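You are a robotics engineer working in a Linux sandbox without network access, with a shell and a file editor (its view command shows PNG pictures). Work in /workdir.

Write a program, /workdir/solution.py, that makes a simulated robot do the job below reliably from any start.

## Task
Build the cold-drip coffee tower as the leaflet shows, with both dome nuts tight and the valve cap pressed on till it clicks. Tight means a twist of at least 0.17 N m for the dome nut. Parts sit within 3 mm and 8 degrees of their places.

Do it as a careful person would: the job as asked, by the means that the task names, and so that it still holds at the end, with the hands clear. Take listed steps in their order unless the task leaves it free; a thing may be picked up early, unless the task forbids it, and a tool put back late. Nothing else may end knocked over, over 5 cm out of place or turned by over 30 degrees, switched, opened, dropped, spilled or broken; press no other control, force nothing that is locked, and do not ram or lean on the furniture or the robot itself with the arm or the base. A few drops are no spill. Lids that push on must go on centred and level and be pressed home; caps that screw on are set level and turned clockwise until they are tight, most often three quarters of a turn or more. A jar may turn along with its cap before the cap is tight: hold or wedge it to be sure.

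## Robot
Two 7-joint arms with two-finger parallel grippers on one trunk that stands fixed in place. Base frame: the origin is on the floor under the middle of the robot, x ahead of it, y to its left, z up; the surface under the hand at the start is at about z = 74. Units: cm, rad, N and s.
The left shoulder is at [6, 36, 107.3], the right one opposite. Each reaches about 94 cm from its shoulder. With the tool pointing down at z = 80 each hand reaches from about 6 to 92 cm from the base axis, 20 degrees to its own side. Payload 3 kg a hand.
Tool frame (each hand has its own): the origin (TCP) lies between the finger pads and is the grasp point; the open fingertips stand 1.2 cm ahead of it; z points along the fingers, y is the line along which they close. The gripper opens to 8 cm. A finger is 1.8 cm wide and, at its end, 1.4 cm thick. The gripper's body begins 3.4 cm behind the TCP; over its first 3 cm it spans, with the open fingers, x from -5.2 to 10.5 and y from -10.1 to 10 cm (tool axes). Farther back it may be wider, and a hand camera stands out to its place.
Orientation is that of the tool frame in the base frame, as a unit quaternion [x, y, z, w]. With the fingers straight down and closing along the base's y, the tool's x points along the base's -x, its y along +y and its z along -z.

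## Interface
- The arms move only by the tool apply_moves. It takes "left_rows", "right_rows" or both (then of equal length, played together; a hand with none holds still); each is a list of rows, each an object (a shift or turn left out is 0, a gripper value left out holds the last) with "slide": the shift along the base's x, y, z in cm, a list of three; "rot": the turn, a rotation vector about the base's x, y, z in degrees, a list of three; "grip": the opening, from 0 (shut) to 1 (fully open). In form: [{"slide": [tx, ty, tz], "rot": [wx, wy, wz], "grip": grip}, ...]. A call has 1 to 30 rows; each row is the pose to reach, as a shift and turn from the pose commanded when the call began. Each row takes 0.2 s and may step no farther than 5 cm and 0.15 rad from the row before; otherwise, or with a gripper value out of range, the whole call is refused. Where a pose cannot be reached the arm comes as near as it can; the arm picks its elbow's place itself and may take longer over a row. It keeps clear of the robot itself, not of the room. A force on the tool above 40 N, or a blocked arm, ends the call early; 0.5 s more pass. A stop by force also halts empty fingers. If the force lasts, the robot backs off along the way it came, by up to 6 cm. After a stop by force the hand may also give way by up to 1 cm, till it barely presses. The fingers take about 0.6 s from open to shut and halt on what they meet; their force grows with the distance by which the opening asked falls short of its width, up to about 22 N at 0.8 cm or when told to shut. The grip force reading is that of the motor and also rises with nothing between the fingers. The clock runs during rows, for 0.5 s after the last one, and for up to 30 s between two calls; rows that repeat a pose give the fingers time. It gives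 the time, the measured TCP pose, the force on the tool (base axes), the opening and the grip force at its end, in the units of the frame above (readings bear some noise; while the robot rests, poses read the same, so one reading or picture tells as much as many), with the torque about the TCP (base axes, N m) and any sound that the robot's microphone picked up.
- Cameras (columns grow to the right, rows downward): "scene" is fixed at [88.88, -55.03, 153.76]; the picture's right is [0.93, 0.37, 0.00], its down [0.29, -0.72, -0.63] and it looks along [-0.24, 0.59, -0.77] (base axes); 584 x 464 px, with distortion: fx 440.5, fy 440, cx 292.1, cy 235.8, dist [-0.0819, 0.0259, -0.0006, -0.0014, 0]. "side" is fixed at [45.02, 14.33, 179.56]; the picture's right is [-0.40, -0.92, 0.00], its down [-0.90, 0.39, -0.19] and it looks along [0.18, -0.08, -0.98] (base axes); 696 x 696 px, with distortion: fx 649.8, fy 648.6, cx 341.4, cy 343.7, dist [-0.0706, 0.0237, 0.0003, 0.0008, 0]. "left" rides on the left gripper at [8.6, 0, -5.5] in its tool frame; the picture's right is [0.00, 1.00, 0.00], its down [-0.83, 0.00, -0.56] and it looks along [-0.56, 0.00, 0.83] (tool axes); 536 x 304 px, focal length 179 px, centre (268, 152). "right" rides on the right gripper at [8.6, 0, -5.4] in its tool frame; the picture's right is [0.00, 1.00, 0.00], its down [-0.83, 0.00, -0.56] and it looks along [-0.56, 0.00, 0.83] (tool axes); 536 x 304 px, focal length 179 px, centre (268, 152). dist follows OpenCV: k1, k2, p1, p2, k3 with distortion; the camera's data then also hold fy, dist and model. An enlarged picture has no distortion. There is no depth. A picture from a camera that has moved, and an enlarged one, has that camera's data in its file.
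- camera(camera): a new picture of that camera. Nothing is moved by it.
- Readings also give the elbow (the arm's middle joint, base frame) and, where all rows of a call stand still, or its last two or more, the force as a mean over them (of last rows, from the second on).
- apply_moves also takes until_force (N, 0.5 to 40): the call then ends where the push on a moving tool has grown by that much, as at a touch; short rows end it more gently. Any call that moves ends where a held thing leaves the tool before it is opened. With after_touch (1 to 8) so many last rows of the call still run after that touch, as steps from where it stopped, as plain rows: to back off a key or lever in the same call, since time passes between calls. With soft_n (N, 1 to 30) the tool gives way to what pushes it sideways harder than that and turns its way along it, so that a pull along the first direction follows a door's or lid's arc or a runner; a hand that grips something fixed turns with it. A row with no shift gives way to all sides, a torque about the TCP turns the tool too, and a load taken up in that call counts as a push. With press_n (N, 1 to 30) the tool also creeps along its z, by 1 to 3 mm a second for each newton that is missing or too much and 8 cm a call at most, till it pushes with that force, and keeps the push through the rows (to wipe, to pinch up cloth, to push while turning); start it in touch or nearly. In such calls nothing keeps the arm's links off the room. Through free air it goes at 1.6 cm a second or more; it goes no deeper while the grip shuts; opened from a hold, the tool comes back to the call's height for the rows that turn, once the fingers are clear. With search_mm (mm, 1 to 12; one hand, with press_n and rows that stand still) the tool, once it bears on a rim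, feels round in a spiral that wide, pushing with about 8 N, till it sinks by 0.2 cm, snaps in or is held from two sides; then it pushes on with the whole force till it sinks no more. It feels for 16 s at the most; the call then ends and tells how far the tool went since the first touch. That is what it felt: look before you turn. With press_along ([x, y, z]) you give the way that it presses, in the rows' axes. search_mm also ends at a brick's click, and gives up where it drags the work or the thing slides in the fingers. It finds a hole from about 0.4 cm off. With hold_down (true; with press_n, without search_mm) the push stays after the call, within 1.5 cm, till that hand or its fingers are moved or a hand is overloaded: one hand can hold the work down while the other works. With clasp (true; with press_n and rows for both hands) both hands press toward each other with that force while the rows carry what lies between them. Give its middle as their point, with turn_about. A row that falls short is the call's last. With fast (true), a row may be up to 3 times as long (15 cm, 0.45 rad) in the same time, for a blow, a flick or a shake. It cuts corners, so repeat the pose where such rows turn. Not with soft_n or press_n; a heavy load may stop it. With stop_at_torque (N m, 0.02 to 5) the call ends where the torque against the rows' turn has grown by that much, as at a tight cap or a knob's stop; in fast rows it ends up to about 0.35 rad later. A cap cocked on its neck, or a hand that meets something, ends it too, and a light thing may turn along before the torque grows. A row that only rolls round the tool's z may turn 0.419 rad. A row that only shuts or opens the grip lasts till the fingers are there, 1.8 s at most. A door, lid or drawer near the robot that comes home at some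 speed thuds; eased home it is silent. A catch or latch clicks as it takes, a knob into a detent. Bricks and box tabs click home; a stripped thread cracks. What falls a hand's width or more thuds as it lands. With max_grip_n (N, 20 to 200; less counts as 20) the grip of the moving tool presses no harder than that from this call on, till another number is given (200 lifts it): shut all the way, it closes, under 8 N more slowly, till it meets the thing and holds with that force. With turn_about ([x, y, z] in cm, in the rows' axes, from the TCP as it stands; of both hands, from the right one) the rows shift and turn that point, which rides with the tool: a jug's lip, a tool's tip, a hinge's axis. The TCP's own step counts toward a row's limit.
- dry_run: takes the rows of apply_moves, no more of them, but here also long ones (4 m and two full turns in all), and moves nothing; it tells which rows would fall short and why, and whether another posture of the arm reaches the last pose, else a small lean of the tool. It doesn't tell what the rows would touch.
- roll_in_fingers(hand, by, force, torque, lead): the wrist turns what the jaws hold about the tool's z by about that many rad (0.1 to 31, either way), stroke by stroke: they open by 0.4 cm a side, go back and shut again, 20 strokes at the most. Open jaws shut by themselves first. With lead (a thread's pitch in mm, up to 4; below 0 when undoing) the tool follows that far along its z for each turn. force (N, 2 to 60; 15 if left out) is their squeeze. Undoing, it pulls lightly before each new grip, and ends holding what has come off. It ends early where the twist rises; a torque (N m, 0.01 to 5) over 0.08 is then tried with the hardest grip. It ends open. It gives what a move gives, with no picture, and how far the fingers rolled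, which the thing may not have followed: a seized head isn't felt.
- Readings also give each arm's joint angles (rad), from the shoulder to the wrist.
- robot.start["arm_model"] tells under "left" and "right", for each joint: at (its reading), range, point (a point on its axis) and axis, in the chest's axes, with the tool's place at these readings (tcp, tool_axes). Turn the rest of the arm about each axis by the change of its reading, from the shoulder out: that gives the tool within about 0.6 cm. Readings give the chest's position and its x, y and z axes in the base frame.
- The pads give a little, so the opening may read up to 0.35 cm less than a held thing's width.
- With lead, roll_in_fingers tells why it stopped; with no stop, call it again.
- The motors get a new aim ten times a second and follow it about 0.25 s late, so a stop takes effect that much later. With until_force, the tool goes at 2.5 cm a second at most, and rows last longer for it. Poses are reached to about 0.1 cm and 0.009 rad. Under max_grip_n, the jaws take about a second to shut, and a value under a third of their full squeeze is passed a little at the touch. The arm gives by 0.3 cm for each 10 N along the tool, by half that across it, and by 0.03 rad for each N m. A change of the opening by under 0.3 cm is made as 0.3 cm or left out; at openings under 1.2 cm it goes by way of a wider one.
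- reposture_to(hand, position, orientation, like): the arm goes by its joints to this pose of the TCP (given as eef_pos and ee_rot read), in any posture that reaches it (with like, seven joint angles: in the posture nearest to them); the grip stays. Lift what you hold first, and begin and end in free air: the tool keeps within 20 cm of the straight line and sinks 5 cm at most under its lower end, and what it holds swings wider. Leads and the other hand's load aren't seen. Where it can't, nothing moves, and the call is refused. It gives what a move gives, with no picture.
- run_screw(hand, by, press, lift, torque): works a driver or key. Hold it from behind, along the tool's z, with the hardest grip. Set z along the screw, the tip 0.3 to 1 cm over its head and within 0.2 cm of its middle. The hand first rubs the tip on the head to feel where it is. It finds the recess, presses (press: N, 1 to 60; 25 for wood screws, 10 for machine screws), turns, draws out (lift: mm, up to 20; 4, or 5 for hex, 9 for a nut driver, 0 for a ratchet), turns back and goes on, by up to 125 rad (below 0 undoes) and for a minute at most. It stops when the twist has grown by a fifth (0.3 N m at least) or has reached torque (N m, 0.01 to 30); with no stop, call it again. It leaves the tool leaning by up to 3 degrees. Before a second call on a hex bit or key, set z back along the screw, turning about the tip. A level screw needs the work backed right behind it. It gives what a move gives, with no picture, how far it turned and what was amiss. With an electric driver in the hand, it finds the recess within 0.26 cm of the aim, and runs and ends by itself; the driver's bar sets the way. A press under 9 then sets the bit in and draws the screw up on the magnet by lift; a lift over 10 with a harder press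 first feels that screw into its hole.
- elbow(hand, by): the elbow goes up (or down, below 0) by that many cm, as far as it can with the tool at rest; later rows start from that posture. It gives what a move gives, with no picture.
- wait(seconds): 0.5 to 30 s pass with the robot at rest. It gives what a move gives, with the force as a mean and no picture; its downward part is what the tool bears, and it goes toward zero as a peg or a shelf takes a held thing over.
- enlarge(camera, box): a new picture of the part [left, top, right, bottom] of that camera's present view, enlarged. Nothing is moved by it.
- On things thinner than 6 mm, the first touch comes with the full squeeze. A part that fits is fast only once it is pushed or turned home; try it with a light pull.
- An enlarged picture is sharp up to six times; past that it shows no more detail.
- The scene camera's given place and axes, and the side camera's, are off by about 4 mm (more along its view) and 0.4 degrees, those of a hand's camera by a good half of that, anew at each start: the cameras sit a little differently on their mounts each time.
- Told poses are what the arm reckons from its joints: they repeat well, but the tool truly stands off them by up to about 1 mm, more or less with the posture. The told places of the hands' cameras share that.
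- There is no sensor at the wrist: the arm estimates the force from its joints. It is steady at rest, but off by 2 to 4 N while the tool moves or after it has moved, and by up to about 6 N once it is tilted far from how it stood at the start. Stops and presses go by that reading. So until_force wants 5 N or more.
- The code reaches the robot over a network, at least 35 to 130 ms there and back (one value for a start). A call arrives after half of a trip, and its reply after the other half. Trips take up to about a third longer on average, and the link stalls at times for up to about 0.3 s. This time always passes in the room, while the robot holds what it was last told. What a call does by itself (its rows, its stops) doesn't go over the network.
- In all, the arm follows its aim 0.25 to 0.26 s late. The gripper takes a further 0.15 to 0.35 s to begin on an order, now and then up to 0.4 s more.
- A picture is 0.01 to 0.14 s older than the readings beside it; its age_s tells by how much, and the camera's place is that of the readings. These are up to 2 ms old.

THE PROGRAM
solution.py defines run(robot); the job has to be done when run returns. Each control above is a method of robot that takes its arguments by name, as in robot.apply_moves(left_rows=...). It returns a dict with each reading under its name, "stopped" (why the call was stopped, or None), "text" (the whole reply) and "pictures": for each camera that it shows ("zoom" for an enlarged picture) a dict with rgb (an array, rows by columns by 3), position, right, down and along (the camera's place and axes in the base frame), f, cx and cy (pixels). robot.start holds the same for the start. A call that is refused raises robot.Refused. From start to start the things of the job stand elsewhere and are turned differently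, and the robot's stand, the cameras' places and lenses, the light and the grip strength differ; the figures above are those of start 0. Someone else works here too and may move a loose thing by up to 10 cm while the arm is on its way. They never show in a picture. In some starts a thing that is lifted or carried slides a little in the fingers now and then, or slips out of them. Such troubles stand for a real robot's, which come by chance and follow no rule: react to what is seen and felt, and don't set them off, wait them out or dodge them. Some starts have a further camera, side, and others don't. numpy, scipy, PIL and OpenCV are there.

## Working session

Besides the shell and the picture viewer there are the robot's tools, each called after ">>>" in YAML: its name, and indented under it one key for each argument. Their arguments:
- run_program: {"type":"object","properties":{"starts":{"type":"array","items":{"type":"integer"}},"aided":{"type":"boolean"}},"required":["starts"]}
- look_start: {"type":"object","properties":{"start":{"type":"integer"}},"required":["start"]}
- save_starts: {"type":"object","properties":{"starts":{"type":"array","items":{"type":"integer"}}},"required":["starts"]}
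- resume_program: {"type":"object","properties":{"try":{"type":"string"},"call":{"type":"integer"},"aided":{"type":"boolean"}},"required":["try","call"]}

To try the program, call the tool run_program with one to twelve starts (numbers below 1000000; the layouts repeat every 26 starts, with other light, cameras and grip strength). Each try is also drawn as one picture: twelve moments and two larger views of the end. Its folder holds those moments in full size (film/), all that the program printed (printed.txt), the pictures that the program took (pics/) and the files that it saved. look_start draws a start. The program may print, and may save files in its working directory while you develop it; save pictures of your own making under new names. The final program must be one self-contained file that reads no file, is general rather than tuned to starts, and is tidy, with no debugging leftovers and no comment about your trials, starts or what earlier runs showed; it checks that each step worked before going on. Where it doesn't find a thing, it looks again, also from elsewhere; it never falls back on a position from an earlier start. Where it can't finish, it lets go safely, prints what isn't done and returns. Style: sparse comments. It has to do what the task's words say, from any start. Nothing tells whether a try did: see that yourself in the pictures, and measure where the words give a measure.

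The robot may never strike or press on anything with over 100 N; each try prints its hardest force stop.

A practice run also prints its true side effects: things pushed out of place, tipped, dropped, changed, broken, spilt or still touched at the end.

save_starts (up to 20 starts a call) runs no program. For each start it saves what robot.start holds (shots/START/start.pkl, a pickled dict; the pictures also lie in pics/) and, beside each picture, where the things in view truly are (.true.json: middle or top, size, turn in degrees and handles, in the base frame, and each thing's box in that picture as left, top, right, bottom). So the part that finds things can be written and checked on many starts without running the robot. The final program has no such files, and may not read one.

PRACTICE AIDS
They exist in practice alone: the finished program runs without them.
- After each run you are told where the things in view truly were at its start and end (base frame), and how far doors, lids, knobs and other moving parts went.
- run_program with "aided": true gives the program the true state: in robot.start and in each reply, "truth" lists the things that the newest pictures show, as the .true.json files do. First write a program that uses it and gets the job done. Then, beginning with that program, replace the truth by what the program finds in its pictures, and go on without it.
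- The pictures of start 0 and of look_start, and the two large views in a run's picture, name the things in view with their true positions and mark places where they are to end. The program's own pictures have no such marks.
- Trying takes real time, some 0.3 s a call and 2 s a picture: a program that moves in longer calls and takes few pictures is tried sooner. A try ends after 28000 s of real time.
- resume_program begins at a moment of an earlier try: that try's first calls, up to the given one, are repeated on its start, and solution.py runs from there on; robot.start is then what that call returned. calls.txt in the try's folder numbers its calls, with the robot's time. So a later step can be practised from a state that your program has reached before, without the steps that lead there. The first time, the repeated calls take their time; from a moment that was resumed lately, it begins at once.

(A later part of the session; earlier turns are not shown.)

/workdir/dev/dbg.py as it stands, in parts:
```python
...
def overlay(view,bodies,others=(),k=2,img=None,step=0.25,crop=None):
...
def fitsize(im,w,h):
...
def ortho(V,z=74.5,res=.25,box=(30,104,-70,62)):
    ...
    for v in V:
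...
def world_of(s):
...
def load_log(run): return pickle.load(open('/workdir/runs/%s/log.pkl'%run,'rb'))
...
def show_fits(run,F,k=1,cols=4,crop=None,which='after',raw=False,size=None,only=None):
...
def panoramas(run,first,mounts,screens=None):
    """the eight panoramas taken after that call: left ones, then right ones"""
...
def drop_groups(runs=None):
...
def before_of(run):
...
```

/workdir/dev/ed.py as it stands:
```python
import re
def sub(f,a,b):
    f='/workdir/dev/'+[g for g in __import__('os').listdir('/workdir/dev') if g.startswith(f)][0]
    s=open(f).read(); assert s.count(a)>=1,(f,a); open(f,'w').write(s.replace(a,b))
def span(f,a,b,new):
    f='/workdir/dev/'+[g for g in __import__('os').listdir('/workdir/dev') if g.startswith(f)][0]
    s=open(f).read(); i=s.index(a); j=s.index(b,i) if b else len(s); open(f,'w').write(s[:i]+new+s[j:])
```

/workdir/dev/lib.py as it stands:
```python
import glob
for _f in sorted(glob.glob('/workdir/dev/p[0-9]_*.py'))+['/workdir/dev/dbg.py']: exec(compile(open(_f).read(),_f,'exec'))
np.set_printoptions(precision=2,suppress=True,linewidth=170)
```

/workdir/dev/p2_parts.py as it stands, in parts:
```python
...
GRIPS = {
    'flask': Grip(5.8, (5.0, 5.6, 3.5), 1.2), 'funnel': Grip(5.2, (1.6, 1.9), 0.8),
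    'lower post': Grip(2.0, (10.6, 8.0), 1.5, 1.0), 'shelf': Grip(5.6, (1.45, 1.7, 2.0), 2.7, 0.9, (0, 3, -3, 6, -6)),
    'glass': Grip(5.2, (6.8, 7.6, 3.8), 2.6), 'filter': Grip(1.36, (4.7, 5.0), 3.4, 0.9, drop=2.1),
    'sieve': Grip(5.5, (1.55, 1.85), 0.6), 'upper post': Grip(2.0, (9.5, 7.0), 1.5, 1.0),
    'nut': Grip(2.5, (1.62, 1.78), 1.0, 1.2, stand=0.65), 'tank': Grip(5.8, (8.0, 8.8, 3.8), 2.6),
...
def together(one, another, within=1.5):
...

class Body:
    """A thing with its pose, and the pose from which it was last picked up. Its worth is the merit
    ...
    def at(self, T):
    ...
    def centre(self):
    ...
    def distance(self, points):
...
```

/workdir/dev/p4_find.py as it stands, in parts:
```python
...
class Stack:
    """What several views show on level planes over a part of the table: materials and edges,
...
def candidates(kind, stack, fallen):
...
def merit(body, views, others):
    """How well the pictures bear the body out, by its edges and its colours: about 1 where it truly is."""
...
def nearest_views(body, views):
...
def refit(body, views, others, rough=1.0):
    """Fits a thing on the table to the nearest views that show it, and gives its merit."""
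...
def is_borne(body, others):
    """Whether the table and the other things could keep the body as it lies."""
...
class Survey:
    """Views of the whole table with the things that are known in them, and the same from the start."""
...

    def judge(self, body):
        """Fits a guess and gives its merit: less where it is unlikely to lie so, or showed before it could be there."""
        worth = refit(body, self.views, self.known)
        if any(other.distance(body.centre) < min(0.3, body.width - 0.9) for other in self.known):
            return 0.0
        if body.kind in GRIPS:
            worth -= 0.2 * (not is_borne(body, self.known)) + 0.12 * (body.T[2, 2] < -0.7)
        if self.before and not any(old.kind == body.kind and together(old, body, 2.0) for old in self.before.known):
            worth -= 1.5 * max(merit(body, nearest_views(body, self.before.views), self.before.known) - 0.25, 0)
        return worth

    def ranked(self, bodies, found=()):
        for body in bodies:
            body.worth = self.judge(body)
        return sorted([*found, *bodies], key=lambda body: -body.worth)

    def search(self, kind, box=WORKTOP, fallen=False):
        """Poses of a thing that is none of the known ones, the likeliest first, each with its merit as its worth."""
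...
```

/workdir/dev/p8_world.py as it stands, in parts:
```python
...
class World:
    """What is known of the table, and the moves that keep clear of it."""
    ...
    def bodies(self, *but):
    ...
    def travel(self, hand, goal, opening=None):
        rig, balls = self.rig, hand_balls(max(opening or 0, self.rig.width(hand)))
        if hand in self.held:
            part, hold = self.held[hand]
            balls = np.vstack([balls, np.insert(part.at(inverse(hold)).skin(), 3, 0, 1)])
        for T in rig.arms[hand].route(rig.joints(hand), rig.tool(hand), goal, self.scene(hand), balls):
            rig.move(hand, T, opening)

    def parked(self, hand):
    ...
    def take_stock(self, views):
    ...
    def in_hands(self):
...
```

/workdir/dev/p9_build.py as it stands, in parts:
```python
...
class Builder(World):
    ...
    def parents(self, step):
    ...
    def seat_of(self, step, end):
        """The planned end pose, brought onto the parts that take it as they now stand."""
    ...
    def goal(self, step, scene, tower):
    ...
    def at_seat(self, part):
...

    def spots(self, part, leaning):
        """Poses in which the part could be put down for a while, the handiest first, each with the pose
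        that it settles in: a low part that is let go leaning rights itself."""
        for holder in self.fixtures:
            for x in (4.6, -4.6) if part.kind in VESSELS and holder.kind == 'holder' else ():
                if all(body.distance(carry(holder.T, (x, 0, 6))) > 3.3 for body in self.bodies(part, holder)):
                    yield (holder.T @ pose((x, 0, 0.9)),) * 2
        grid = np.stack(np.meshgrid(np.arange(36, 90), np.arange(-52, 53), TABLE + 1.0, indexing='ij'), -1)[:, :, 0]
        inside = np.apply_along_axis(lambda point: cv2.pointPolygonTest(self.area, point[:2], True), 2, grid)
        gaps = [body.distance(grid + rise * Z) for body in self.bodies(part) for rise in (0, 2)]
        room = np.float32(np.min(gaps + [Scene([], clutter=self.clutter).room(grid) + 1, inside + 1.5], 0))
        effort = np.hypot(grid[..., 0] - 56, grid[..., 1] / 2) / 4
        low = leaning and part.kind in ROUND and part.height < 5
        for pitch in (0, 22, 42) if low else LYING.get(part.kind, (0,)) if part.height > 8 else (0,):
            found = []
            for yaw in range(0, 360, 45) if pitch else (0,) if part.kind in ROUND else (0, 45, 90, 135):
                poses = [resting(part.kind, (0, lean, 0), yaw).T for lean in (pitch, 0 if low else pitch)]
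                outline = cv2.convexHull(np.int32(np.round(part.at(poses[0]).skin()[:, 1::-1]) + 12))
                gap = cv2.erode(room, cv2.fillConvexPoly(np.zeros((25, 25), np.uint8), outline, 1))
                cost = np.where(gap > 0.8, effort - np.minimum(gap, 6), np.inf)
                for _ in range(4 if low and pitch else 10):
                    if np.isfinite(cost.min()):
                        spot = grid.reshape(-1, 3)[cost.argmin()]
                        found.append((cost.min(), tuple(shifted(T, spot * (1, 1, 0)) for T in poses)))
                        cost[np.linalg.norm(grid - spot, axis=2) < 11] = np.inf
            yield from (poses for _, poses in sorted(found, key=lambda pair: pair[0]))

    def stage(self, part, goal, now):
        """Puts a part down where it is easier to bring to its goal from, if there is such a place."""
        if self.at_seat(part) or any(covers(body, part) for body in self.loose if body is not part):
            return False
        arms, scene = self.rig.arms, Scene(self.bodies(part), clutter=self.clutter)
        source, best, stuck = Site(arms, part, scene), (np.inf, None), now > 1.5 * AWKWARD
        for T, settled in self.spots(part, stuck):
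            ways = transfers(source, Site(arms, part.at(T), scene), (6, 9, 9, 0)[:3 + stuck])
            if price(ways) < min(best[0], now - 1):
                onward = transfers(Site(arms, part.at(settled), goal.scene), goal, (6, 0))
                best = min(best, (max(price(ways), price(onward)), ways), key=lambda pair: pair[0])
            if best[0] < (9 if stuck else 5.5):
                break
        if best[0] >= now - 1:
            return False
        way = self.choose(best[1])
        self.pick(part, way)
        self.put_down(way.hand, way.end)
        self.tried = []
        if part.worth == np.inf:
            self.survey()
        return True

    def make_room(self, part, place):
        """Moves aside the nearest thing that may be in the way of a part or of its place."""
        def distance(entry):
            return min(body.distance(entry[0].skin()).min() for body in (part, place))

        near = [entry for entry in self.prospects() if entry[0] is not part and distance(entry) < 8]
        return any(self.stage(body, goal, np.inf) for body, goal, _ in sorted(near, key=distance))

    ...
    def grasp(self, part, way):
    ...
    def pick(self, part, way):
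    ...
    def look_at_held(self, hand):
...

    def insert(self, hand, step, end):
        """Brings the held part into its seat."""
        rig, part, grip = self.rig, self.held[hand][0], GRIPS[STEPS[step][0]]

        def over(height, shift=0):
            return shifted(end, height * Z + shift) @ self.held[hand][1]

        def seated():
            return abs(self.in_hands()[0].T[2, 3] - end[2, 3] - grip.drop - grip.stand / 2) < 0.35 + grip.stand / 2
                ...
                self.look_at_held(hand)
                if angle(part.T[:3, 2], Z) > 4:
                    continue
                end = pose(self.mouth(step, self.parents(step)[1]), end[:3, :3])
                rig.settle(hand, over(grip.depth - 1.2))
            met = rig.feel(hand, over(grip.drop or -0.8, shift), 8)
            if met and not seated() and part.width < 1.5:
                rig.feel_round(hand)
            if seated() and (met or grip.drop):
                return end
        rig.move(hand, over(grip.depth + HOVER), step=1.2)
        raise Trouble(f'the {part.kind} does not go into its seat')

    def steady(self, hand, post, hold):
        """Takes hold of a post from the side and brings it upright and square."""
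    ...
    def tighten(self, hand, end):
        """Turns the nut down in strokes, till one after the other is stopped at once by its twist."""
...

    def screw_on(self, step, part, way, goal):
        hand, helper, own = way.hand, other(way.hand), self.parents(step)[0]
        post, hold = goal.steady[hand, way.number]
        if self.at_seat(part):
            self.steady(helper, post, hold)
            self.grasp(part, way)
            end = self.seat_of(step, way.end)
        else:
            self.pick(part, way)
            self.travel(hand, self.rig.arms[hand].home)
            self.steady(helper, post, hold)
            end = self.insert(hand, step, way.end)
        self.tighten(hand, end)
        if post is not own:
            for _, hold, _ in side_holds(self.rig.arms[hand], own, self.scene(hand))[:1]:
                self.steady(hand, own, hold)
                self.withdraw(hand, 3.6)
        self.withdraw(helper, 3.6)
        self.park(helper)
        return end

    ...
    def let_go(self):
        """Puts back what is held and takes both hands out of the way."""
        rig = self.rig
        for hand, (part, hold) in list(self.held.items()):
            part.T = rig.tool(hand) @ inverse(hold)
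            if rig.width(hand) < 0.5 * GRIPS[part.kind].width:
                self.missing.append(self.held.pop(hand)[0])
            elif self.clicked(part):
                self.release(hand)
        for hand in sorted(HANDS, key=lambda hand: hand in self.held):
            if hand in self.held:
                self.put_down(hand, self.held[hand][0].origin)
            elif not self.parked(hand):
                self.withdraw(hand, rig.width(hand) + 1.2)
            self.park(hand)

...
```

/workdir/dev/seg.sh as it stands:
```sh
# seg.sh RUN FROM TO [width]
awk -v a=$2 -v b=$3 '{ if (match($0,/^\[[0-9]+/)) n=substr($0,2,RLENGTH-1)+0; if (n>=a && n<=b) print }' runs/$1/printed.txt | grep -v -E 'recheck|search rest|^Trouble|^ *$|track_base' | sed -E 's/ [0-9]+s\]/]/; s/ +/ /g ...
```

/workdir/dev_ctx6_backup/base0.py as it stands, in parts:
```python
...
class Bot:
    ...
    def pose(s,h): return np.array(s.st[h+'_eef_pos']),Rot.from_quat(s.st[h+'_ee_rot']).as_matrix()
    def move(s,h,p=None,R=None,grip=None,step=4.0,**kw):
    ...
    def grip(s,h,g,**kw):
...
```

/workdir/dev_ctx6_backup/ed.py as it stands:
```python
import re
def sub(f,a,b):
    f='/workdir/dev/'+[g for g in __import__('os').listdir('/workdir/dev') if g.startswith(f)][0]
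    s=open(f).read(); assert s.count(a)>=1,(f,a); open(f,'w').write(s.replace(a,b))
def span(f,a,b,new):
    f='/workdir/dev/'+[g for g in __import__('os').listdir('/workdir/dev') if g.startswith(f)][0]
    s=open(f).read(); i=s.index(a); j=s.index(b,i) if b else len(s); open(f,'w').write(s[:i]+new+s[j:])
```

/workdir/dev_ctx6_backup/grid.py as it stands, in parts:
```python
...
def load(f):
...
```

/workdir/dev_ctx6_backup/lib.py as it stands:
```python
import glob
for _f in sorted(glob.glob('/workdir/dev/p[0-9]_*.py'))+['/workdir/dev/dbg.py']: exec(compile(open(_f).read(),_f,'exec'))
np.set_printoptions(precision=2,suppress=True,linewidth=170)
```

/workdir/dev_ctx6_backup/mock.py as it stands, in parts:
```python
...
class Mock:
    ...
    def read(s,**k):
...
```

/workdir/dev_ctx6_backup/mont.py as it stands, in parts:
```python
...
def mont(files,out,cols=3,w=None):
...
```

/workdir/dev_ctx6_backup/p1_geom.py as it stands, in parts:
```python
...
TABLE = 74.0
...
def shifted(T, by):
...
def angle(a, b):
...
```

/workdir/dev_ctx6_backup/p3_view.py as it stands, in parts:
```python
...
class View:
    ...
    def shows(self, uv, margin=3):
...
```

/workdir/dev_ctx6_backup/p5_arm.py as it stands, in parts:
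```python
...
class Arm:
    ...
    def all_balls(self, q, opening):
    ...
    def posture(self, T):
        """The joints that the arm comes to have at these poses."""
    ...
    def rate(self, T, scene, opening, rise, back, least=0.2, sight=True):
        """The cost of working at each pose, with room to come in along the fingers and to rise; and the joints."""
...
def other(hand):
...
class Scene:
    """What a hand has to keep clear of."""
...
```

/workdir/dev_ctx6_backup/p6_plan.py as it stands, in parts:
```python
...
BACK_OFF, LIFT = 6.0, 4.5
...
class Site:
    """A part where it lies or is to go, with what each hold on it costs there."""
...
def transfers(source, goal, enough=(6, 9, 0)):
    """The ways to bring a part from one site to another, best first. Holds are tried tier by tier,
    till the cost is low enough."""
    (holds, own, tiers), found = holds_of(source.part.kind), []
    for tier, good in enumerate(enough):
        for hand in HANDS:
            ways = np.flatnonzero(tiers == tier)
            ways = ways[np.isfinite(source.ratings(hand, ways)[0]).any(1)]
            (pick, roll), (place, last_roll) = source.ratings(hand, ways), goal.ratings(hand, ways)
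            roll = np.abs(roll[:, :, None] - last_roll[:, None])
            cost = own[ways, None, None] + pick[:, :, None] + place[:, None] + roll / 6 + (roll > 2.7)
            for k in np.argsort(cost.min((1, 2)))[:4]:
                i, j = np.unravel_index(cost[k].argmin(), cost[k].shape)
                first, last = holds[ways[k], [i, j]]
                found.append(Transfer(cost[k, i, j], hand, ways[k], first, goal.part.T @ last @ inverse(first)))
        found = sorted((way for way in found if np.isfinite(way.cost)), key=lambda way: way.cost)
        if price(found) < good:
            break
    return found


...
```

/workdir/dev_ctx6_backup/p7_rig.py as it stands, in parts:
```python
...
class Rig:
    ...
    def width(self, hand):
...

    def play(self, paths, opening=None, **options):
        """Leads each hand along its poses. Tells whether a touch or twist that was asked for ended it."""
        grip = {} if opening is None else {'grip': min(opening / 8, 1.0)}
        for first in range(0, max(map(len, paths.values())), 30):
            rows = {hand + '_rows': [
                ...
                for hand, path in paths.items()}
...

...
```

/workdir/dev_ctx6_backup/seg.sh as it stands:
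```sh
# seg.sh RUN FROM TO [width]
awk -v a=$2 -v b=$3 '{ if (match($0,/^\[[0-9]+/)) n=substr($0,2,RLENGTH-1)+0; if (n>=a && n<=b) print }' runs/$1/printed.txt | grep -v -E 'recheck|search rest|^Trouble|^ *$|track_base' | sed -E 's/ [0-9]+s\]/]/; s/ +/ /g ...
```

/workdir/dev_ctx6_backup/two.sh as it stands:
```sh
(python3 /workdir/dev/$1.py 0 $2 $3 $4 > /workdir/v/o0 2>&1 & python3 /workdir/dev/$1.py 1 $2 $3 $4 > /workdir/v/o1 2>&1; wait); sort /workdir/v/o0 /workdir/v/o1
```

```bash
cd /workdir; export OMP_NUM_THREADS=1 OPENBLAS_NUM_THREADS=1; (sh dev/two.sh t13 all > v/t13.out 2>&1 &); cat dev/mock.py dev/t8.py; sh dev/seg.sh 024_start68 500 900 170 | grep -v -E 'refit|feel 10|inspect|track |^\[[0-9]+\] held' | head -50
```

```text
"""kinematic mock: whole executive without vision"""
exec(open('/workdir/dev/lib.py').read())
import traceback
VERB='-v' in sys.argv
class Mock:
    class Refused(Exception): pass
    def __init__(s,D):
        s.start=dict(D['start']); s.A={h:Arm(s.start,h) for h in HANDS}; s.q={h:np.array(s.start[h+'_joint angles']) for h in HANDS}; s.w={h:8. for h in HANDS}; s.clock=0; s.b=None; s.notes=[]; s.turned=0; s.shut=dict(left=0,right=0)
        s.start.update(s.read())
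    def T(s,h): return s.A[h].chain(s.q[h][None])[0][0]
    def read(s,**k):
        r=dict(stopped=None,clock=s.clock,text='')
        for h in HANDS:
            T=s.T(h); r.update({h+'_eef_pos':T[:3,3].tolist(),h+'_ee_rot':Rotation.from_matrix(T[:3,:3]).as_quat().tolist(),h+'_joint angles':s.q[h].tolist(),h+'_gripper_width':s.w[h],h+'_finger_force':20*s.shut[h],h+'_torque':[0,0,(.3 if h==s.turner else -.3) if s.turned>2100 and s.w[s.turner]<3 else 0] if s.turned else [0,0,0]})
        r.update(k); return r
    def camera(s,camera):
        T=s.T(camera); R=T[:3,:3]
        return dict(pictures={camera:dict(rgb=np.zeros((304,536,3)),position=carry(T,CAMERA_AT),right=R@Y,down=R@np.cross(CAMERA_AXIS,Y),along=R@CAMERA_AXIS,f=179.3,cx=268.,cy=152.)})
    def enlarge(s,camera,box): return dict(pictures=dict(zoom=dict(s.camera(camera)['pictures'][camera],rgb=np.zeros((4,4,3)))))
    def wait(s,seconds): s.clock+=seconds; return s.read()
    def reposture_to(s,hand,position,orientation,like): s.q[hand]=np.array(like); s.clock+=3; s.notes.append('R'); return s.read()
    def apply_moves(s,left_rows=None,right_rows=None,**o):
        for h,rows in(('left',left_rows),('right',right_rows)):
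            if not rows: continue
            assert len(rows)<=30
            T0=last=s.T(h)
            for i,r in enumerate(rows):
                T=pose(T0[:3,3]+r.get('slide',0),Rotation.from_rotvec(r.get('rot',[0,0,0]),degrees=True).as_matrix()@T0[:3,:3]); d,w=difference(last,T); last=T
                assert np.linalg.norm(d)<=5 and np.linalg.norm(w)<=.15,(d,w)
                s.q[h]=s.A[h].follow(T[None],s.q[h][None],4)[0]
                if 'grip' in r:
                    s.w[h]=r['grip']*8; s.shut[h]=r['grip']==0
                    if r['grip']==0: s.w[h]=s.expect(h)
                if 'stop_at_torque' in o:
                    s.turned+=np.degrees(np.linalg.norm(w)); s.turner=h
                    if s.turned>2340: return s.read(stopped='asked')
            e=np.linalg.norm(difference(s.T(h),T)[0])
            if e>.2: s.notes.append('short %.1f'%e)
            s.clock+=(.2*len(rows)+.6)/(2 if left_rows and right_rows else 1)
        return s.read(heard='snap')
    def expect(s,h):
        p=s.T(h)[:3,3]
        if s.turned and h==s.turner and p[2]>100: return 2.45
        b=min(s.b.loose+s.b.tower,key=lambda b:b.distance(p)); return GRIPS[b.kind].width-.05
fit=lambda *a,**k:.6
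refit=lambda *a,**k:.9
Rig.panorama=lambda self,hand:View(self.enlarge(hand,[0,0,1,1]))
Rig.look=lambda self,hand,p:View(self.enlarge(hand,[0,0,1,1]))
calibrate=lambda b,v,o:(np.eye(4),.6)
_feel=Rig.feel
def feel(self,hand,T,force,step=.3):
    k=sys._getframe(1).f_code.co_name
    return k=='insert' and force==8 and (_feel(self,hand,shifted(T,(self.robot.b.held[hand][0].kind!='filter')*.8*Z),force,step) or True) or _feel(self,hand,shifted(T,{'insert':0 if self.robot.b.held[hand][0].kind=='filter' else 0,'put_down':T[2,3]*0+sys._getframe(1).f_locals.get('deepest',0)}[k]*Z) if k in('insert','put_down') else T,force,step) or k=='put_down'
Rig.feel=feel
def th(self,hand,views): self.held[hand][0].T=self.in_hands()[0].T
World.track_held=th
_pick=Builder.pick
def pick(self,part,way):
    self.rig.robot.turned=0
    if VERB or way.cost>7 or np.linalg.norm(way.end[:2,3]-self.tower[0].T[:2,3])>8 or part.kind=='nut': self.rig.robot.notes.append('%s %s%s'%(part.kind,describe(way,part),' STAGE' if np.linalg.norm(way.end[:2,3]-self.tower[0].T[:2,3])>8 else ''))
    _pick(self,part,way)
Builder.pick=pick
_ft=Builder.free_turn
def ft(self,*a):
    r=_ft(self,*a); self.rig.robot.notes.append('t%d'%r); return r
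Builder.free_turn=ft
LAST=['']
def init(self,*a): LAST[0]=a[0]+' '+'>'.join(f.name for f in traceback.extract_stack()[-6:-1])
Trouble.__init__=init
class Stop(BaseException): pass
_co=Builder.carry_on
def carry_on(self,n):
    try: _co(self,n)
    except Trouble: raise Stop(LAST[0])
    except Exception: raise Stop(traceback.format_exc()[-500:])
_route=Arm.route; ROUTES=[]
def route(self,*a):
    ROUTES.append((self,)+a); pickle.dump(ROUTES,open('/workdir/v/routes%d.pkl'%s,'wb')); return _route(self,*a)
if '-r' in sys.argv or os.environ.get('ROUTES'): Arm.route=route
Builder.carry_on=carry_on
exec(open('/workdir/dev/mock.py').read())
for s in [int(a) for a in sys.argv[1:] if a.isdigit()]:
    ROUTES.clear(); D=load_data(s); K=world_of(s); cf='/workdir/v/clutter%d.npy'%s
    if not os.path.exists(cf): np.save(cf,clutter_map(views_of(s)[0],K))
    C=np.load(cf); M=Mock(D); B=M.b=Builder(M); t=time.time()
    def find(views,B=B,K=K):
        B.tower=[K[0]]; B.loose=[b for b in K if b.kind in GRIPS]; B.fixtures=[b for b in K[1:] if b.kind not in GRIPS]; B.missing=[]
    B.find=find; B.recheck=lambda v:0; _cm=clutter_map; clutter_map=lambda *a:C
    try: B.build()
    except Stop as e: M.notes.append(str(e))
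    except Exception: M.notes.append(traceback.format_exc()[-400:])
    clutter_map=_cm
    print(s,'tower',len(B.tower)-1,'sim %.0f real %.0f'%(M.clock,time.time()-t),' | '.join(n for n in M.notes if n!='R')[-900:],flush=True)
[500] feel 6 met True left [0.07 0.01 1.25] F [-1.0,-0.3,2.4]
[508] TROUBLE ('no way is found to bring the shelf to its place',) _run_code><module>>run>build>carry_on>do_step
[558] search shelf [(0.53,[63.5,-21.0,76.0],1),(0.53,[63.5,-21.0,76.0],1)]
[558] search shelf fallen [(0.79,[41.6,8.6,76.9],83),(0.79,[41.6,10.7,76.9],83)]
[558] awkward [('shelf',inf),('sieve',7.0),('shelf',inf),('nut',6.8)]
[558] STEP 4 shelf real 1092
[558] awkward [('shelf',inf),('sieve',7.0),('shelf',inf),('nut',6.8)]
[558] pick filter [50. -1.99 76.21] tilt 0 left cost 0.3 lean 0/0 hold [0. 0. 4.7] to [52. -4. 74.]
[583] feel 6 met True left [0.07 -0. 1.12] F [0.4,0.6,2.0]
[592] awkward [('shelf',inf),('sieve',7.0),('shelf',inf),('nut',6.8)]
[592] pick tank [54.27 9.64 78.86] tilt 0 left cost 0.3 lean 0/0 hold [0. 0. 8.] to [73.46 40.77 74.9 ]
[615] feel 6 met True left [-0.01 0.02 1.96] F [1.9,-0.5,2.0]
[674] search tank [(0.98,[73.3,40.7,79.6],0),(0.98,[73.3,40.7,79.6],0)]
[674] search tank fallen [(0.99,[73.3,40.7,79.6],0),(0.99,[73.3,40.7,79.6],0)]
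[674] awkward [('shelf',inf),('sieve',7.0),('shelf',inf),('nut',6.2)]
[674] pick lid [46.89 26.67 74.8 ] tilt 0 right cost 0.9 lean 0/0 hold [0. 0. 1.95] to [52. 10. 74.]
[698] feel 6 met True left [0.01 0.05 1.12] F [-1.6,-0.5,-1.1]
[706] TROUBLE ('no way is found to bring the shelf to its place',) _run_code><module>>run>build>carry_on>do_step
[756] search shelf [(0.72,[63.5,-21.0,76.0],0),(0.72,[63.5,-21.0,76.0],0)]
[756] search shelf fallen [(0.71,[59.1,15.7,77.1],80),(0.71,[59.1,15.8,77.1],80)]
[756] awkward [('sieve',7.0),('shelf',inf),('nut',6.2)]
[756] STEP 4 shelf real 1318
[760] pick shelf [63.51 -20.98 75.95] tilt 0 right cost 2.5 lean 0/0 hold [-3. 0. 1.7] to [64.68 15.3 87.72]
[786] feel 8 met True left [0.07 0.02 0.93] F [0.2,-0.8,1.4]
[791] STEP 5 glass real 1339
[791] pick glass [76.63 20.96 77.03] tilt 54 left cost 3.8 lean 10/45 hold [0. 0. 6.8] to [64.44 15.24 86.32]
[803] apply_moves ['stopped in row 5 (left hand): the held thing left the tool; the commanded pose is now the measured one']
[803] TROUBLE ('stopped in row 5 (left hand): the held thing left the tool; the commanded pose is now the measured one',) carry_on>do_step>set_on>pick>move>play
[806] TROUBLE ('the glass is not seen in the fingers',) run>build>carry_on>let_go>put_down>look_at_held>track_held
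[810] feel 6 met True left [0.09 -0.02 1.91] F [0.0,-0.5,2.7]
[865] search glass [(0.69,[83.2,22.9,76.6],89),(0.69,[83.2,22.9,76.6],89)]
[865] search glass fallen [(0.69,[83.2,22.9,76.6],89),(0.69,[83.2,22.9,76.6],89)]
[865] search glass fallen [(0.69,[83.2,22.9,76.6],89),(0.69,[83.2,22.9,76.6],89)]
[865] awkward [('glass',9.5),('shelf',inf),('nut',6.2)]
[865] pick glass [83.24 22.9 76.6 ] tilt 89 left cost 5.0 lean 21/20 hold [-0.75 0.2 4.01] to [56.56 34. 74.62]
[884] apply_moves ['heard: thud','stopped in row 4 (left hand): the held thing left the tool; the commanded pose is now the measured one']
[884] TROUBLE ('stopped in row 4 (left hand): the held thing left the tool; the commanded pose is now the measured one',) carry_on>stage>put_down>travel>move>play
[887] TROUBLE ('the glass is not seen in the fingers',) run>build>carry_on>let_go>put_down>look_at_held>track_held
[891] feel 6 met True left [0.06 -0.05 0.43] F [0.0,0.0,0.5]
```

```bash
cd /workdir; sh dev/seg.sh 024_start68 0 508 150 | grep -E 'awkward|pick|DROP|search (shelf|rest|lower)|TROUBLE' | head -40;  cat > dev/tmp.py <<'E'
exec(open('/workdir/dev/lib.py').read())
run='024_start68'; L=load_log(run); M=L['states'][0]['mounts']
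ims=[ortho(panoramas(run,c,M),z=75.5,res=.1,box=(42,92,-40,36)) for c in (2,508)]
mont(ims,'/workdir/v/a.png',2)
E
python3 dev/tmp.py 2>&1 | tail -22 | cut -c1-2500
```

```text
[51] search shelf [(0.62,[51.0,-16.9,75.5],11),(0.62,[51.0,-16.9,75.5],11)]
[51] search shelf fallen [(0.78,[50.9,-16.7,76.0],24),(0.78,[50.9,-16.7,76.0],24)]
[51] search shelf [(0.51,[63.3,-21.1,76.4],0),(0.51,[63.3,-21.1,76.4],0)]
[51] search shelf fallen [(0.63,[50.7,-16.2,77.6],16),(0.62,[50.7,-16.2,77.6],16)]
[87] search shelf [(0.81,[51.1,-16.5,75.7],23),(0.66,[51.2,-16.7,75.2],11)]
[87] search shelf [(0.53,[63.5,-21.0,76.0],1),(0.53,[63.5,-21.0,76.0],1)]
[87] search shelf fallen [(0.78,[41.7,4.5,76.9],83),(0.78,[41.6,4.3,76.9],83)]
[87] awkward [('shelf',inf),('glass',13.8),('sieve',7.0),('shelf',inf),('nut',6.8)]
[87] pick glass [85.21 47.61 76.6 ] tilt 90 left cost 5.0 lean 15/51 hold [-0.43 0. 6.68] to [74.56 18. 74.62]
[115] pick flask [52.42 37.04 77.8 ] tilt 0 left cost 0.3 lean 0/0 hold [0. 0. 5.] to [64.49 15.17 76.22]
[153] pick funnel [62.5 36.12 74.81] tilt 0 left cost 1.1 lean 0/0 hold [0. 0. 1.6] to [64.55 15.13 83.22]
[183] pick lower post [75.37 -2.76 81.85] tilt 0 left cost 1.0 lean 10/10 hold [0. 0. 10.6] to [64.59 21.97 76.72]
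[198] DROP lower post [75.5 -2.82 75. ] [67.82 14.56 98.78]
[200] TROUBLE ('injected slip',) run>build>carry_on>do_step>set_on>insert
[253] search lower post [(0.25,[40.1,-14.6,80.8],0),(0.18,[40.2,-2.6,83.6],0)]
[253] search lower post fallen [(1.17,[77.1,14.9,75.0],90),(1.17,[77.1,14.9,75.0],90)]
[253] awkward [('lower post',inf),('shelf',inf),('sieve',7.0),('shelf',inf),('nut',6.8)]
[253] pick lower post [77.08 14.9 75. ] tilt 90 left cost 2.5 lean 0/0 hold [-0.8 0. 3.88] to [64.84 29.16 75. ]
[280] pick lower post [75.94 -7.35 81.85] tilt 0 left cost 2.1 lean 20/20 hold [0. 0. 10.6] to [64.59 21.97 76.72]
[310] pick lower post [60.08 34.01 75. ] tilt 89 left cost 7.7 lean 23/67 hold [-0.92 0. 10.99] to [64.47 8.28 76.72]
[325] DROP lower post [65. 29.07 75. ] [60.09 33.9 93.82]
[327] TROUBLE ('injected slip',) run>build>carry_on>do_step>set_on>insert
[381] search lower post [(0.26,[75.5,-14.4,81.8],0),(0.12,[39.8,-14.0,83.6],0)]
[381] awkward [('lower post',7.7),('shelf',inf),('sieve',7.0),('shelf',inf),('nut',6.8)]
[381] pick lower post [60.2 33.9 75. ] tilt 90 left cost 7.8 lean 23/67 hold [-0.74 0. 10.91] to [64.47 8.28 76.72]
[414] awkward [('shelf',inf),('sieve',7.0),('shelf',inf),('nut',6.8)]
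[414] pick filter [48.05 -0.35 76.21] tilt 0 left cost 0.4 lean 0/0 hold [0. 0. 4.7] to [50. -2. 74.]
[446] awkward [('shelf',inf),('sieve',7.0),('shelf',inf),('nut',6.8)]
[446] pick filter [50.03 -2.04 76.21] tilt 0 right cost 0.3 lean 0/0 hold [0. 0. 4.7] to [50. -2. 74.]
[478] awkward [('shelf',inf),('sieve',7.0),('shelf',inf),('nut',6.8)]
[478] pick filter [49.82 -2.02 76.21] tilt 0 right cost 0.3 lean 0/0 hold [0. 0. 4.7] to [50. -2. 74.]
[508] TROUBLE ('no way is found to bring the shelf to its place',) _run_code><module>>run>build>carry_on>do_step
```

View /workdir/v/a.png

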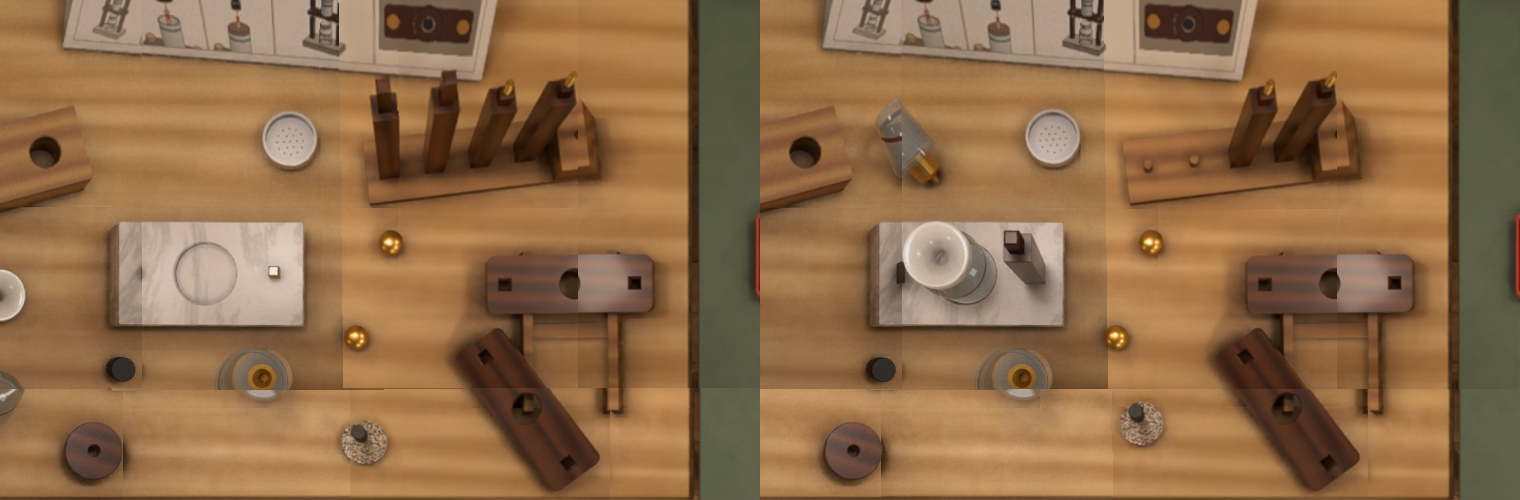

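```bash
cd /workdir; python3 - <<'E'
exec(open('/workdir/dev/ed.py').read())
span('p4','    def judge(','    def ranked(','''    def judge(self, body):
        """Fits a guess and gives its merit, less where it is unlikely to lie so or is mimicked by the background."""
        worth = refit(body, self.views, self.known)
        if any(other.distance(body.centre) < min(0.3, body.width - 0.9) for other in self.known):
            return 0.0
        if body.kind not in GRIPS or worth < 0.4:
            return worth
        on_rest = body.kind == 'shelf' and body.T[2, 2] > 0.9 and body.centre[2] < TABLE + 2.6
        worth -= 0.2 * (not on_rest and not is_borne(body, self.known)) + 0.12 * (body.T[2, 2] < -0.7)
        lengthwise = 2 * body.radius * body.T[:3, 0 if body.kind == 'shelf' else 2]
        if body.radius > 5 and abs(lengthwise[2]) < 5:
            worth -= max(0.3, *(self.shows(body.at(shifted(body.T, way * lengthwise))) for way in (1, -1))) - 0.3
        if self.before and not any(old.kind == body.kind and together(old, body, 2.0) for old in self.before.known):
            worth -= 1.5 * max(self.before.shows(body) - 0.25, 0)
        return worth

''')
sub('p4','''    def judge(''','''    def shows(self, body):
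        return merit(body, nearest_views(body, self.views), self.known)

    def judge(''')
E
cat > dev/t16.py <<'E'
"""take_stock on the first surveys of logged runs; t16.py half [pattern]"""
exec(open('/workdir/dev/lib.py').read())
runs=[os.path.basename(os.path.dirname(f)) for f in sorted(glob.glob('/workdir/runs/%s/log.pkl'%(sys.argv[2] if len(sys.argv)>2 else '0[2-9]*')))][int(sys.argv[1])::2]
for run in runs:
    L=load_log(run)
    if not L['states']: continue
    S=L['states'][0]; V=panoramas(run,2,S['mounts']); W=World.__new__(World); W.before=None; t=time.time(); W.take_stock(V)
    s=int(run.split('start')[1])%26; out=[]
    T=[t for f in L['fits'][:1] for t in f['truth'] or []]
    ref=world_of(s) if s<20 else [Body(k,T) for x in ('tower','loose','fixtures') for k,T in S[x]]
    for b in W.bodies():
        e=min([np.linalg.norm(o.centre-b.centre) for o in ref if o.kind==b.kind]+[99])
        if e>.8 or (b.worth<.8 and b.kind in GRIPS): out.append('%s %.2f%s'%(b.kind,b.worth,' OFF %.1f %s t%d'%(e,b.centre.round(0),angle(b.T[:3,2],Z)) if e>.8 else ''))
    print(run,'%.0fs'%(time.time()-t),'missing',[b.kind for b in W.missing],', '.join(out),flush=True)
E
sleep 420; cat v/t13.out | wc -l; cat v/o0 v/o1 | wc -l
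```

```text
0
39
```

```bash
cd /workdir; sh dev/seg.sh 024_start55 715 810 200 | grep -v -E 'track |search|awkward' | head -30; cat > dev/tmp.py <<'E'
exec(open('/workdir/dev/lib.py').read())
run='024_start55'; L=load_log(run)
F=[f for f in L['fits'] if 715<f['no']<760 and f['by']=='track_held'][:4]
show_fits(run,F,k=1,cols=4,size=(420,400))
E
python3 dev/tmp.py 2>&1 | tail -22 | cut -c1-2500
```

```text
[715] held upper post shares [([41],41,8)] slid(tool) [0.03 -0. -0.04] swung [-0. -0.35 0. ] w 1.94 v2 ERR [0. 0.18 -0.08] tilt 0.1/6 yaw 0.3
[719] feel 8 met True left [0.04 0.04 2.39] F [0.0,2.1,-1.4]
[720] apply_moves ['the right tool went since the first touch: [0.1,-0.05,0.0]']
[720] round moved [0.12 0. 0. ] F [-0.8,1.5,4.5]
[723] held upper post shares [([45],45,8)] slid(tool) [0.02 0. 0.02] swung [0. 0.28 0. ] w 1.94 v2 ERR [0.03 0.14 -0.11] tilt 0.4/7 yaw -0.3
[727] feel 8 met True left [0.02 0.05 2.36] F [1.7,1.5,0.0]
[728] apply_moves ['the right tool went since the first touch: [0.04,-0.01,0.0]']
[728] round moved [0. -0.03 -0.01] F [-1.8,2.5,4.7]
[731] held upper post shares [([44],44,8)] slid(tool) [0.02 -0. 0.01] swung [-0. -0.04 0. ] w 1.94 v2 ERR [0.02 0.11 -0.06] tilt 0.5/6 yaw -0.3
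[735] feel 8 met True left [0.01 0.01 2.36] F [0.0,1.6,-0.4]
[736] apply_moves ['the right tool went since the first touch: [0.06,-0.01,0.0]']
[736] round moved [0.08 0.01 0.02] F [-0.4,1.9,6.9]
[739] held upper post shares [([41],48,8)] slid(tool) [0.02 -0. 0.06] swung [-0. -5.62 -0. ] w 1.94 v2 ERR [0.09 0.42 -0.17] tilt 5.3/6 yaw 0.0
[742] feel 8 met True left [0.09 -0.01 0.81] F [2.2,1.3,-2.1]
[744] apply_moves ['heard: thud']
[746] inspect upper post v2 share 0.09 moved [0.01 -0.29 -0.05] turn [2.49 0.25 -0.54] 
[748] inspect upper post v3 share 0.09 moved [-0.04 0.03 0.02] turn [-0.57 -0.35 -0.34] 
[753] inspect upper post v4 share 0.10 moved [-0.05 0. 0. ] turn [-0.97 -0.49 0.04] 
[808] TROUBLE ('the upper post is not in its place',) <module>>run>build>carry_on>do_step>verify
```

View /workdir/v/a.png

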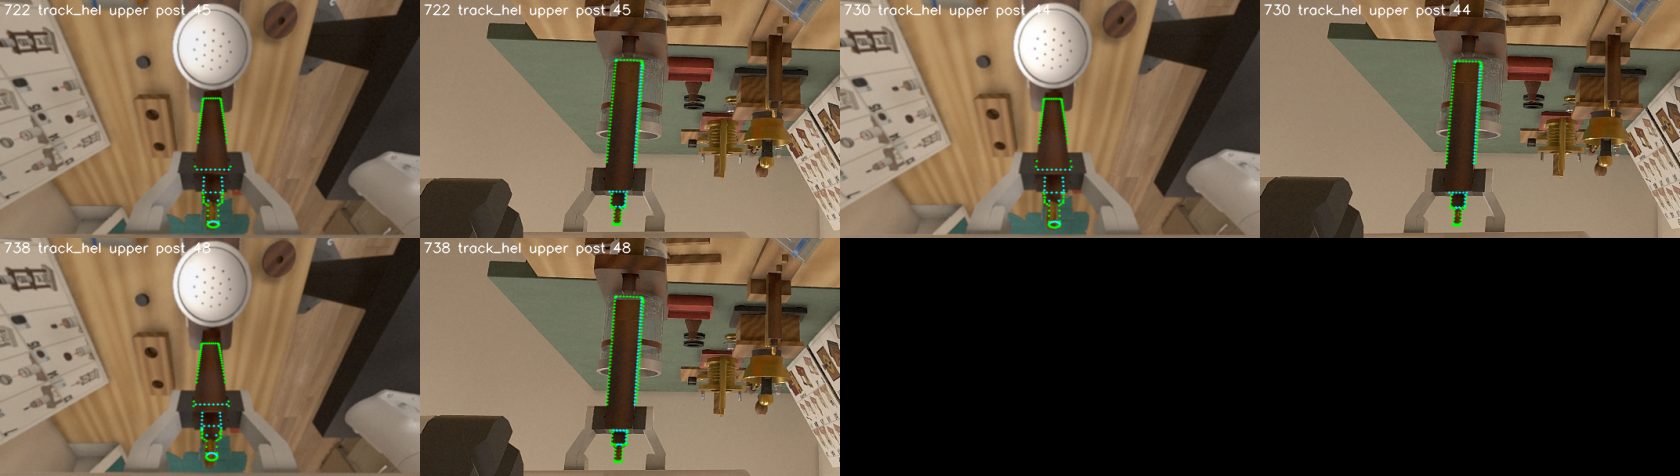

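```bash
cd /workdir; python3 - <<'E'
exec(open('/workdir/dev/ed.py').read())
sub('p6',"""            roll = np.abs(roll[:, :, None] - last_roll[:, None])
""","""            roll = np.abs(roll[:, :, None] - last_roll[:, None])
            # The resting hand's camera best sees a tall part swing in jaws that close toward it.
            place += (goal.part.height > 8) * (1 - np.abs((goal.part.T @ holds[ways])[..., 1, 1]))
""")
sub('p8',"            rig.move(hand, T, opening)\n","            rig.move(hand, T, opening, 3.0 if hand in self.held else 4.5)\n")
sub('p9',"            if rig.width(hand) < 0.5 * GRIPS[part.kind].width:","            if rig.width(hand) < 0.5 * GRIPS[part.kind].width or rig.has_dropped(hand):")
sub('p7',"    def play(self","""    def has_dropped(self, hand):
        return f'({hand} hand): the held thing left' in str(self.now.get('stopped'))

    def play(self""")
sub('p9',"""            if seated() and (met or grip.drop):
                return end
""","""            if seated() and (met or grip.drop) and ('post' not in part.kind or self.stands(hand, end)):
                return end
""")
sub('p9',"    def insert(self",'''    def stands(self, hand, end):
        """Whether the held post has gone onto its peg, and not swung or slid past it."""
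        self.look_at_held(hand)
        off = self.in_hands()[0].T[:3, 3] - end[:3, 3]
        return np.hypot(*off[:2]) < 0.7 and off[2] < 0.8

    def insert(self''')
sub('p9',"def spots(self, part, leaning):","def spots(self, part, leaning, shunned):")
sub('p9',"for body in self.bodies(part) for rise in (0, 2)]\n","for body in self.bodies(part) for rise in (0, 2)]\n        gaps += [body.distance(grid) - 8 for body in shunned]\n")
sub('p9',"def stage(self, part, goal, now):","def stage(self, part, goal, now, shunned=()):")
sub('p9',"self.spots(part, stuck)","self.spots(part, stuck, shunned)")
sub('p9',"self.stage(body, goal, np.inf) for body","self.stage(body, goal, np.inf, (part, place)) for body")
span('p9',"    def screw_on(","        self.tighten(hand, end)",'''    def leaves_room(self, helper, T, part, way):
        """Whether the part can be picked up while the helping hand is at that pose."""
        arms = self.rig.arms
        scene = Scene(self.bodies(part), arms[helper].all_balls(arms[helper].posture(T[None])[0], 3.2))
        return Site(arms, part, scene).rate(way.hand, [way.number], scene)[0].max() < np.inf

    def screw_on(self, step, part, way, goal):
        hand, helper, own = way.hand, other(way.hand), self.parents(step)[0]
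        post, hold = goal.steady[hand, way.number]
        if self.at_seat(part):
            self.steady(helper, post, hold)
            self.grasp(part, way)
            end = self.seat_of(step, way.end)
        elif len(self.tried) < 2 and self.leaves_room(helper, post.T @ hold, part, way):
            self.steady(helper, post, hold)
            self.pick(part, way)
            end = self.insert(hand, step, way.end)
        else:
            self.pick(part, way)
            self.travel(hand, self.rig.arms[hand].home)
            self.steady(helper, post, hold)
            end = self.insert(hand, step, way.end)
''')
sub('p9',"        return Site(arms, part, scene).rate(way.hand, [way.number], scene)[0].max() < np.inf","        return arms[way.hand].rate((part.T @ way.hold)[None], scene, 4.0, LIFT, BACK_OFF)[0][0] < way.cost + 1")
E
cat v/t13.out | wc -l; cat v/o0 v/o1 | wc -l; cat v/o0 v/o1 | grep BAD
```

```text
0
45
lower post 1 0 t0 | BAD 0.00/0.96 e9.0 a9 | 52
funnel 1 1 t178 | BAD 1.13/1.18 e0.3 a178 | 7
needle 13 1 t101 | BAD 1.30/1.30 e1.0 a13 | 15
```

```bash
cd /workdir; sleep 500; cat v/t13.out | wc -l; cat v/o0 v/o1 | wc -l; cat v/o0 v/o1 | grep BAD
```

```text
0
86
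upper post 2 1 t14 | BAD 0.00/0.78 e9.0 a9 | 51
upper post 2 1 t26 | BAD 0.00/0.93 e9.0 a9 | 50
lower post 1 0 t0 | BAD 0.00/0.96 e9.0 a9 | 52
funnel 1 1 t178 | BAD 1.13/1.18 e0.3 a178 | 7
needle 13 1 t101 | BAD 1.30/1.30 e1.0 a13 | 15
filter 4 0 t0 | BAD 1.14/1.08 e0.5 a3 | 6
upper post 4 2 t98 | BAD 0.86/0.85 e13.3 a98 | 67
lower post 7 0 t88 | BAD 0.90/0.74 e0.4 a176 | 27
```

```bash
cd /workdir; sleep 420; cat v/t13.out | wc -l; cat v/o0 v/o1 | wc -l; cat v/o0 v/o1 | grep BAD
```

```text
91
91
upper post 2 1 t14 | BAD 0.00/0.78 e9.0 a9 | 51
upper post 2 1 t26 | BAD 0.00/0.93 e9.0 a9 | 50
lower post 1 0 t0 | BAD 0.00/0.96 e9.0 a9 | 52
funnel 1 1 t178 | BAD 1.13/1.18 e0.3 a178 | 7
needle 13 1 t101 | BAD 1.30/1.30 e1.0 a13 | 15
filter 4 0 t0 | BAD 1.14/1.08 e0.5 a3 | 6
upper post 4 2 t98 | BAD 0.86/0.85 e13.3 a98 | 67
lower post 7 0 t88 | BAD 0.90/0.74 e0.4 a176 | 27
nut 7 2 t12 | BAD 1.29/1.19 e19.0 a12 | 1
```

```bash
cd /workdir; cat > dev/t17.py <<'E'
"""one case of t13 in detail: t17.py kind:start:n:tilt ..."""
exec(open('/workdir/dev/lib.py').read())
R=[r for h in '01' for r in pickle.load(open('/workdir/v/ref%s.pkl'%h,'rb')) if r[5]>.5]; ims=[]
for a in sys.argv[1:]:
    kind,s,n,t=a.split(':'); run='023_start'+s; G=[r for r in R if r[:2]==(run,int(n))]
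    _,_,kind,T,K,m,_=[r for r in G if kind in r[2] and abs(angle(r[3][:3,2],Z)-int(t))<1.1][0]
    V=[V for r,k,g,V in drop_groups([run]) if k==int(n)][0](); BF=before_of(run)
    b=Body(kind,T); K=[Body(*k) for k in K]
    K+=[o for o in (Body(r[2],r[3]) for r in G) if all(np.linalg.norm(o.centre-k.centre)>1 for k in K+[b])]
    S=Survey(V,K,BF); c=b.at(b.T); w=S.judge(c)
    print(a,b.centre,'judge %.2f shows %.2f before %.2f borne'%(w,S.shows(c),BF.shows(c)),is_borne(c,K),'near',[(o.kind,round(float(o.distance(c.centre)),1)) for o in K if o.distance(c.centre)<2.5])
    x,y=b.centre[:2]+(5,-4); C=candidates(kind,Stack(S,(x-18,x+18,y-18,y+18)),True); print('  cands',[(k,round(float(np.linalg.norm(o.centre-b.centre)),1),int(angle(o.T[:3,2],T[:3,2]))) for k,o in enumerate(C) if np.linalg.norm(o.centre-b.centre)<3][:8],len(C))
    C=candidates(kind,Stack(Survey(V,K),(x-18,x+18,y-18,y+18)),True); print('  plain',[(k,round(float(np.linalg.norm(o.centre-b.centre)),1),int(angle(o.T[:3,2],T[:3,2]))) for k,o in enumerate(C) if np.linalg.norm(o.centre-b.centre)<3][:8],len(C))
    ims+=[fitsize(overlay(v,[b],K,k=2,crop=50,step=.5),330,300) for v in nearest_views(b,V)[:2]]
mont(ims,'/workdir/v/a.png',4)
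E
python3 dev/t17.py upper:2:1:14 upper:2:1:26 lower:1:0:0 upper:4:2:98 2>&1 | tail -22 | cut -c1-220
```

```text
upper:2:1:14 [ 73.85 -27.21  81.04] judge 0.78 shows 0.78 before 0.11 borne True near [('lower post', 2.2), ('upper post', 1.6)]
  cands [(0, 1.1, 37), (1, 1.8, 167), (2, 1.5, 48), (3, 0.9, 37), (4, 0.6, 48), (5, 2.5, 57), (6, 1.6, 124), (7, 1.4, 18)] 40
  plain [(0, 2.7, 169), (1, 2.2, 165), (2, 1.4, 48), (3, 0.9, 38), (5, 2.4, 22), (6, 2.1, 37), (8, 0.5, 142), (9, 0.7, 57)] 40
upper:2:1:26 [ 73.47 -30.05  81.07] judge 0.93 shows 0.93 before 0.30 borne True near [('upper post', 1.8)]
  cands [(1, 2.9, 21), (2, 2.3, 24), (3, 1.7, 13), (6, 2.5, 22), (9, 2.2, 153), (10, 1.6, 18), (11, 2.5, 17), (12, 2.4, 153)] 40
  plain [(7, 2.5, 22), (25, 2.6, 18), (28, 1.3, 7), (31, 2.7, 7), (38, 2.8, 15)] 40
lower:1:0:0 [ 79.62 -23.75  80.8 ] judge 0.96 shows 0.96 before 0.15 borne True near []
  cands [(1, 1.5, 129), (2, 2.4, 119), (3, 2.4, 20), (4, 2.1, 129), (5, 2.6, 149), (8, 1.4, 119), (13, 1.7, 50), (14, 1.6, 129)] 40
  plain [] 40
upper:4:2:98 [ 66.01 -16.33  76.97] judge 0.65 shows 0.85 before 0.05 borne False near [('lower post', 2.2)]
  cands [(0, 1.1, 9), (2, 0.4, 2), (3, 0.8, 13), (5, 2.3, 13), (7, 1.1, 10), (8, 0.7, 9), (9, 0.9, 2), (13, 0.8, 169)] 40
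  plain [(0, 1.1, 9), (2, 0.4, 2), (3, 1.3, 168), (4, 0.8, 13), (5, 1.6, 21), (6, 2.3, 13), (8, 0.9, 2), (9, 1.8, 147)] 40
```

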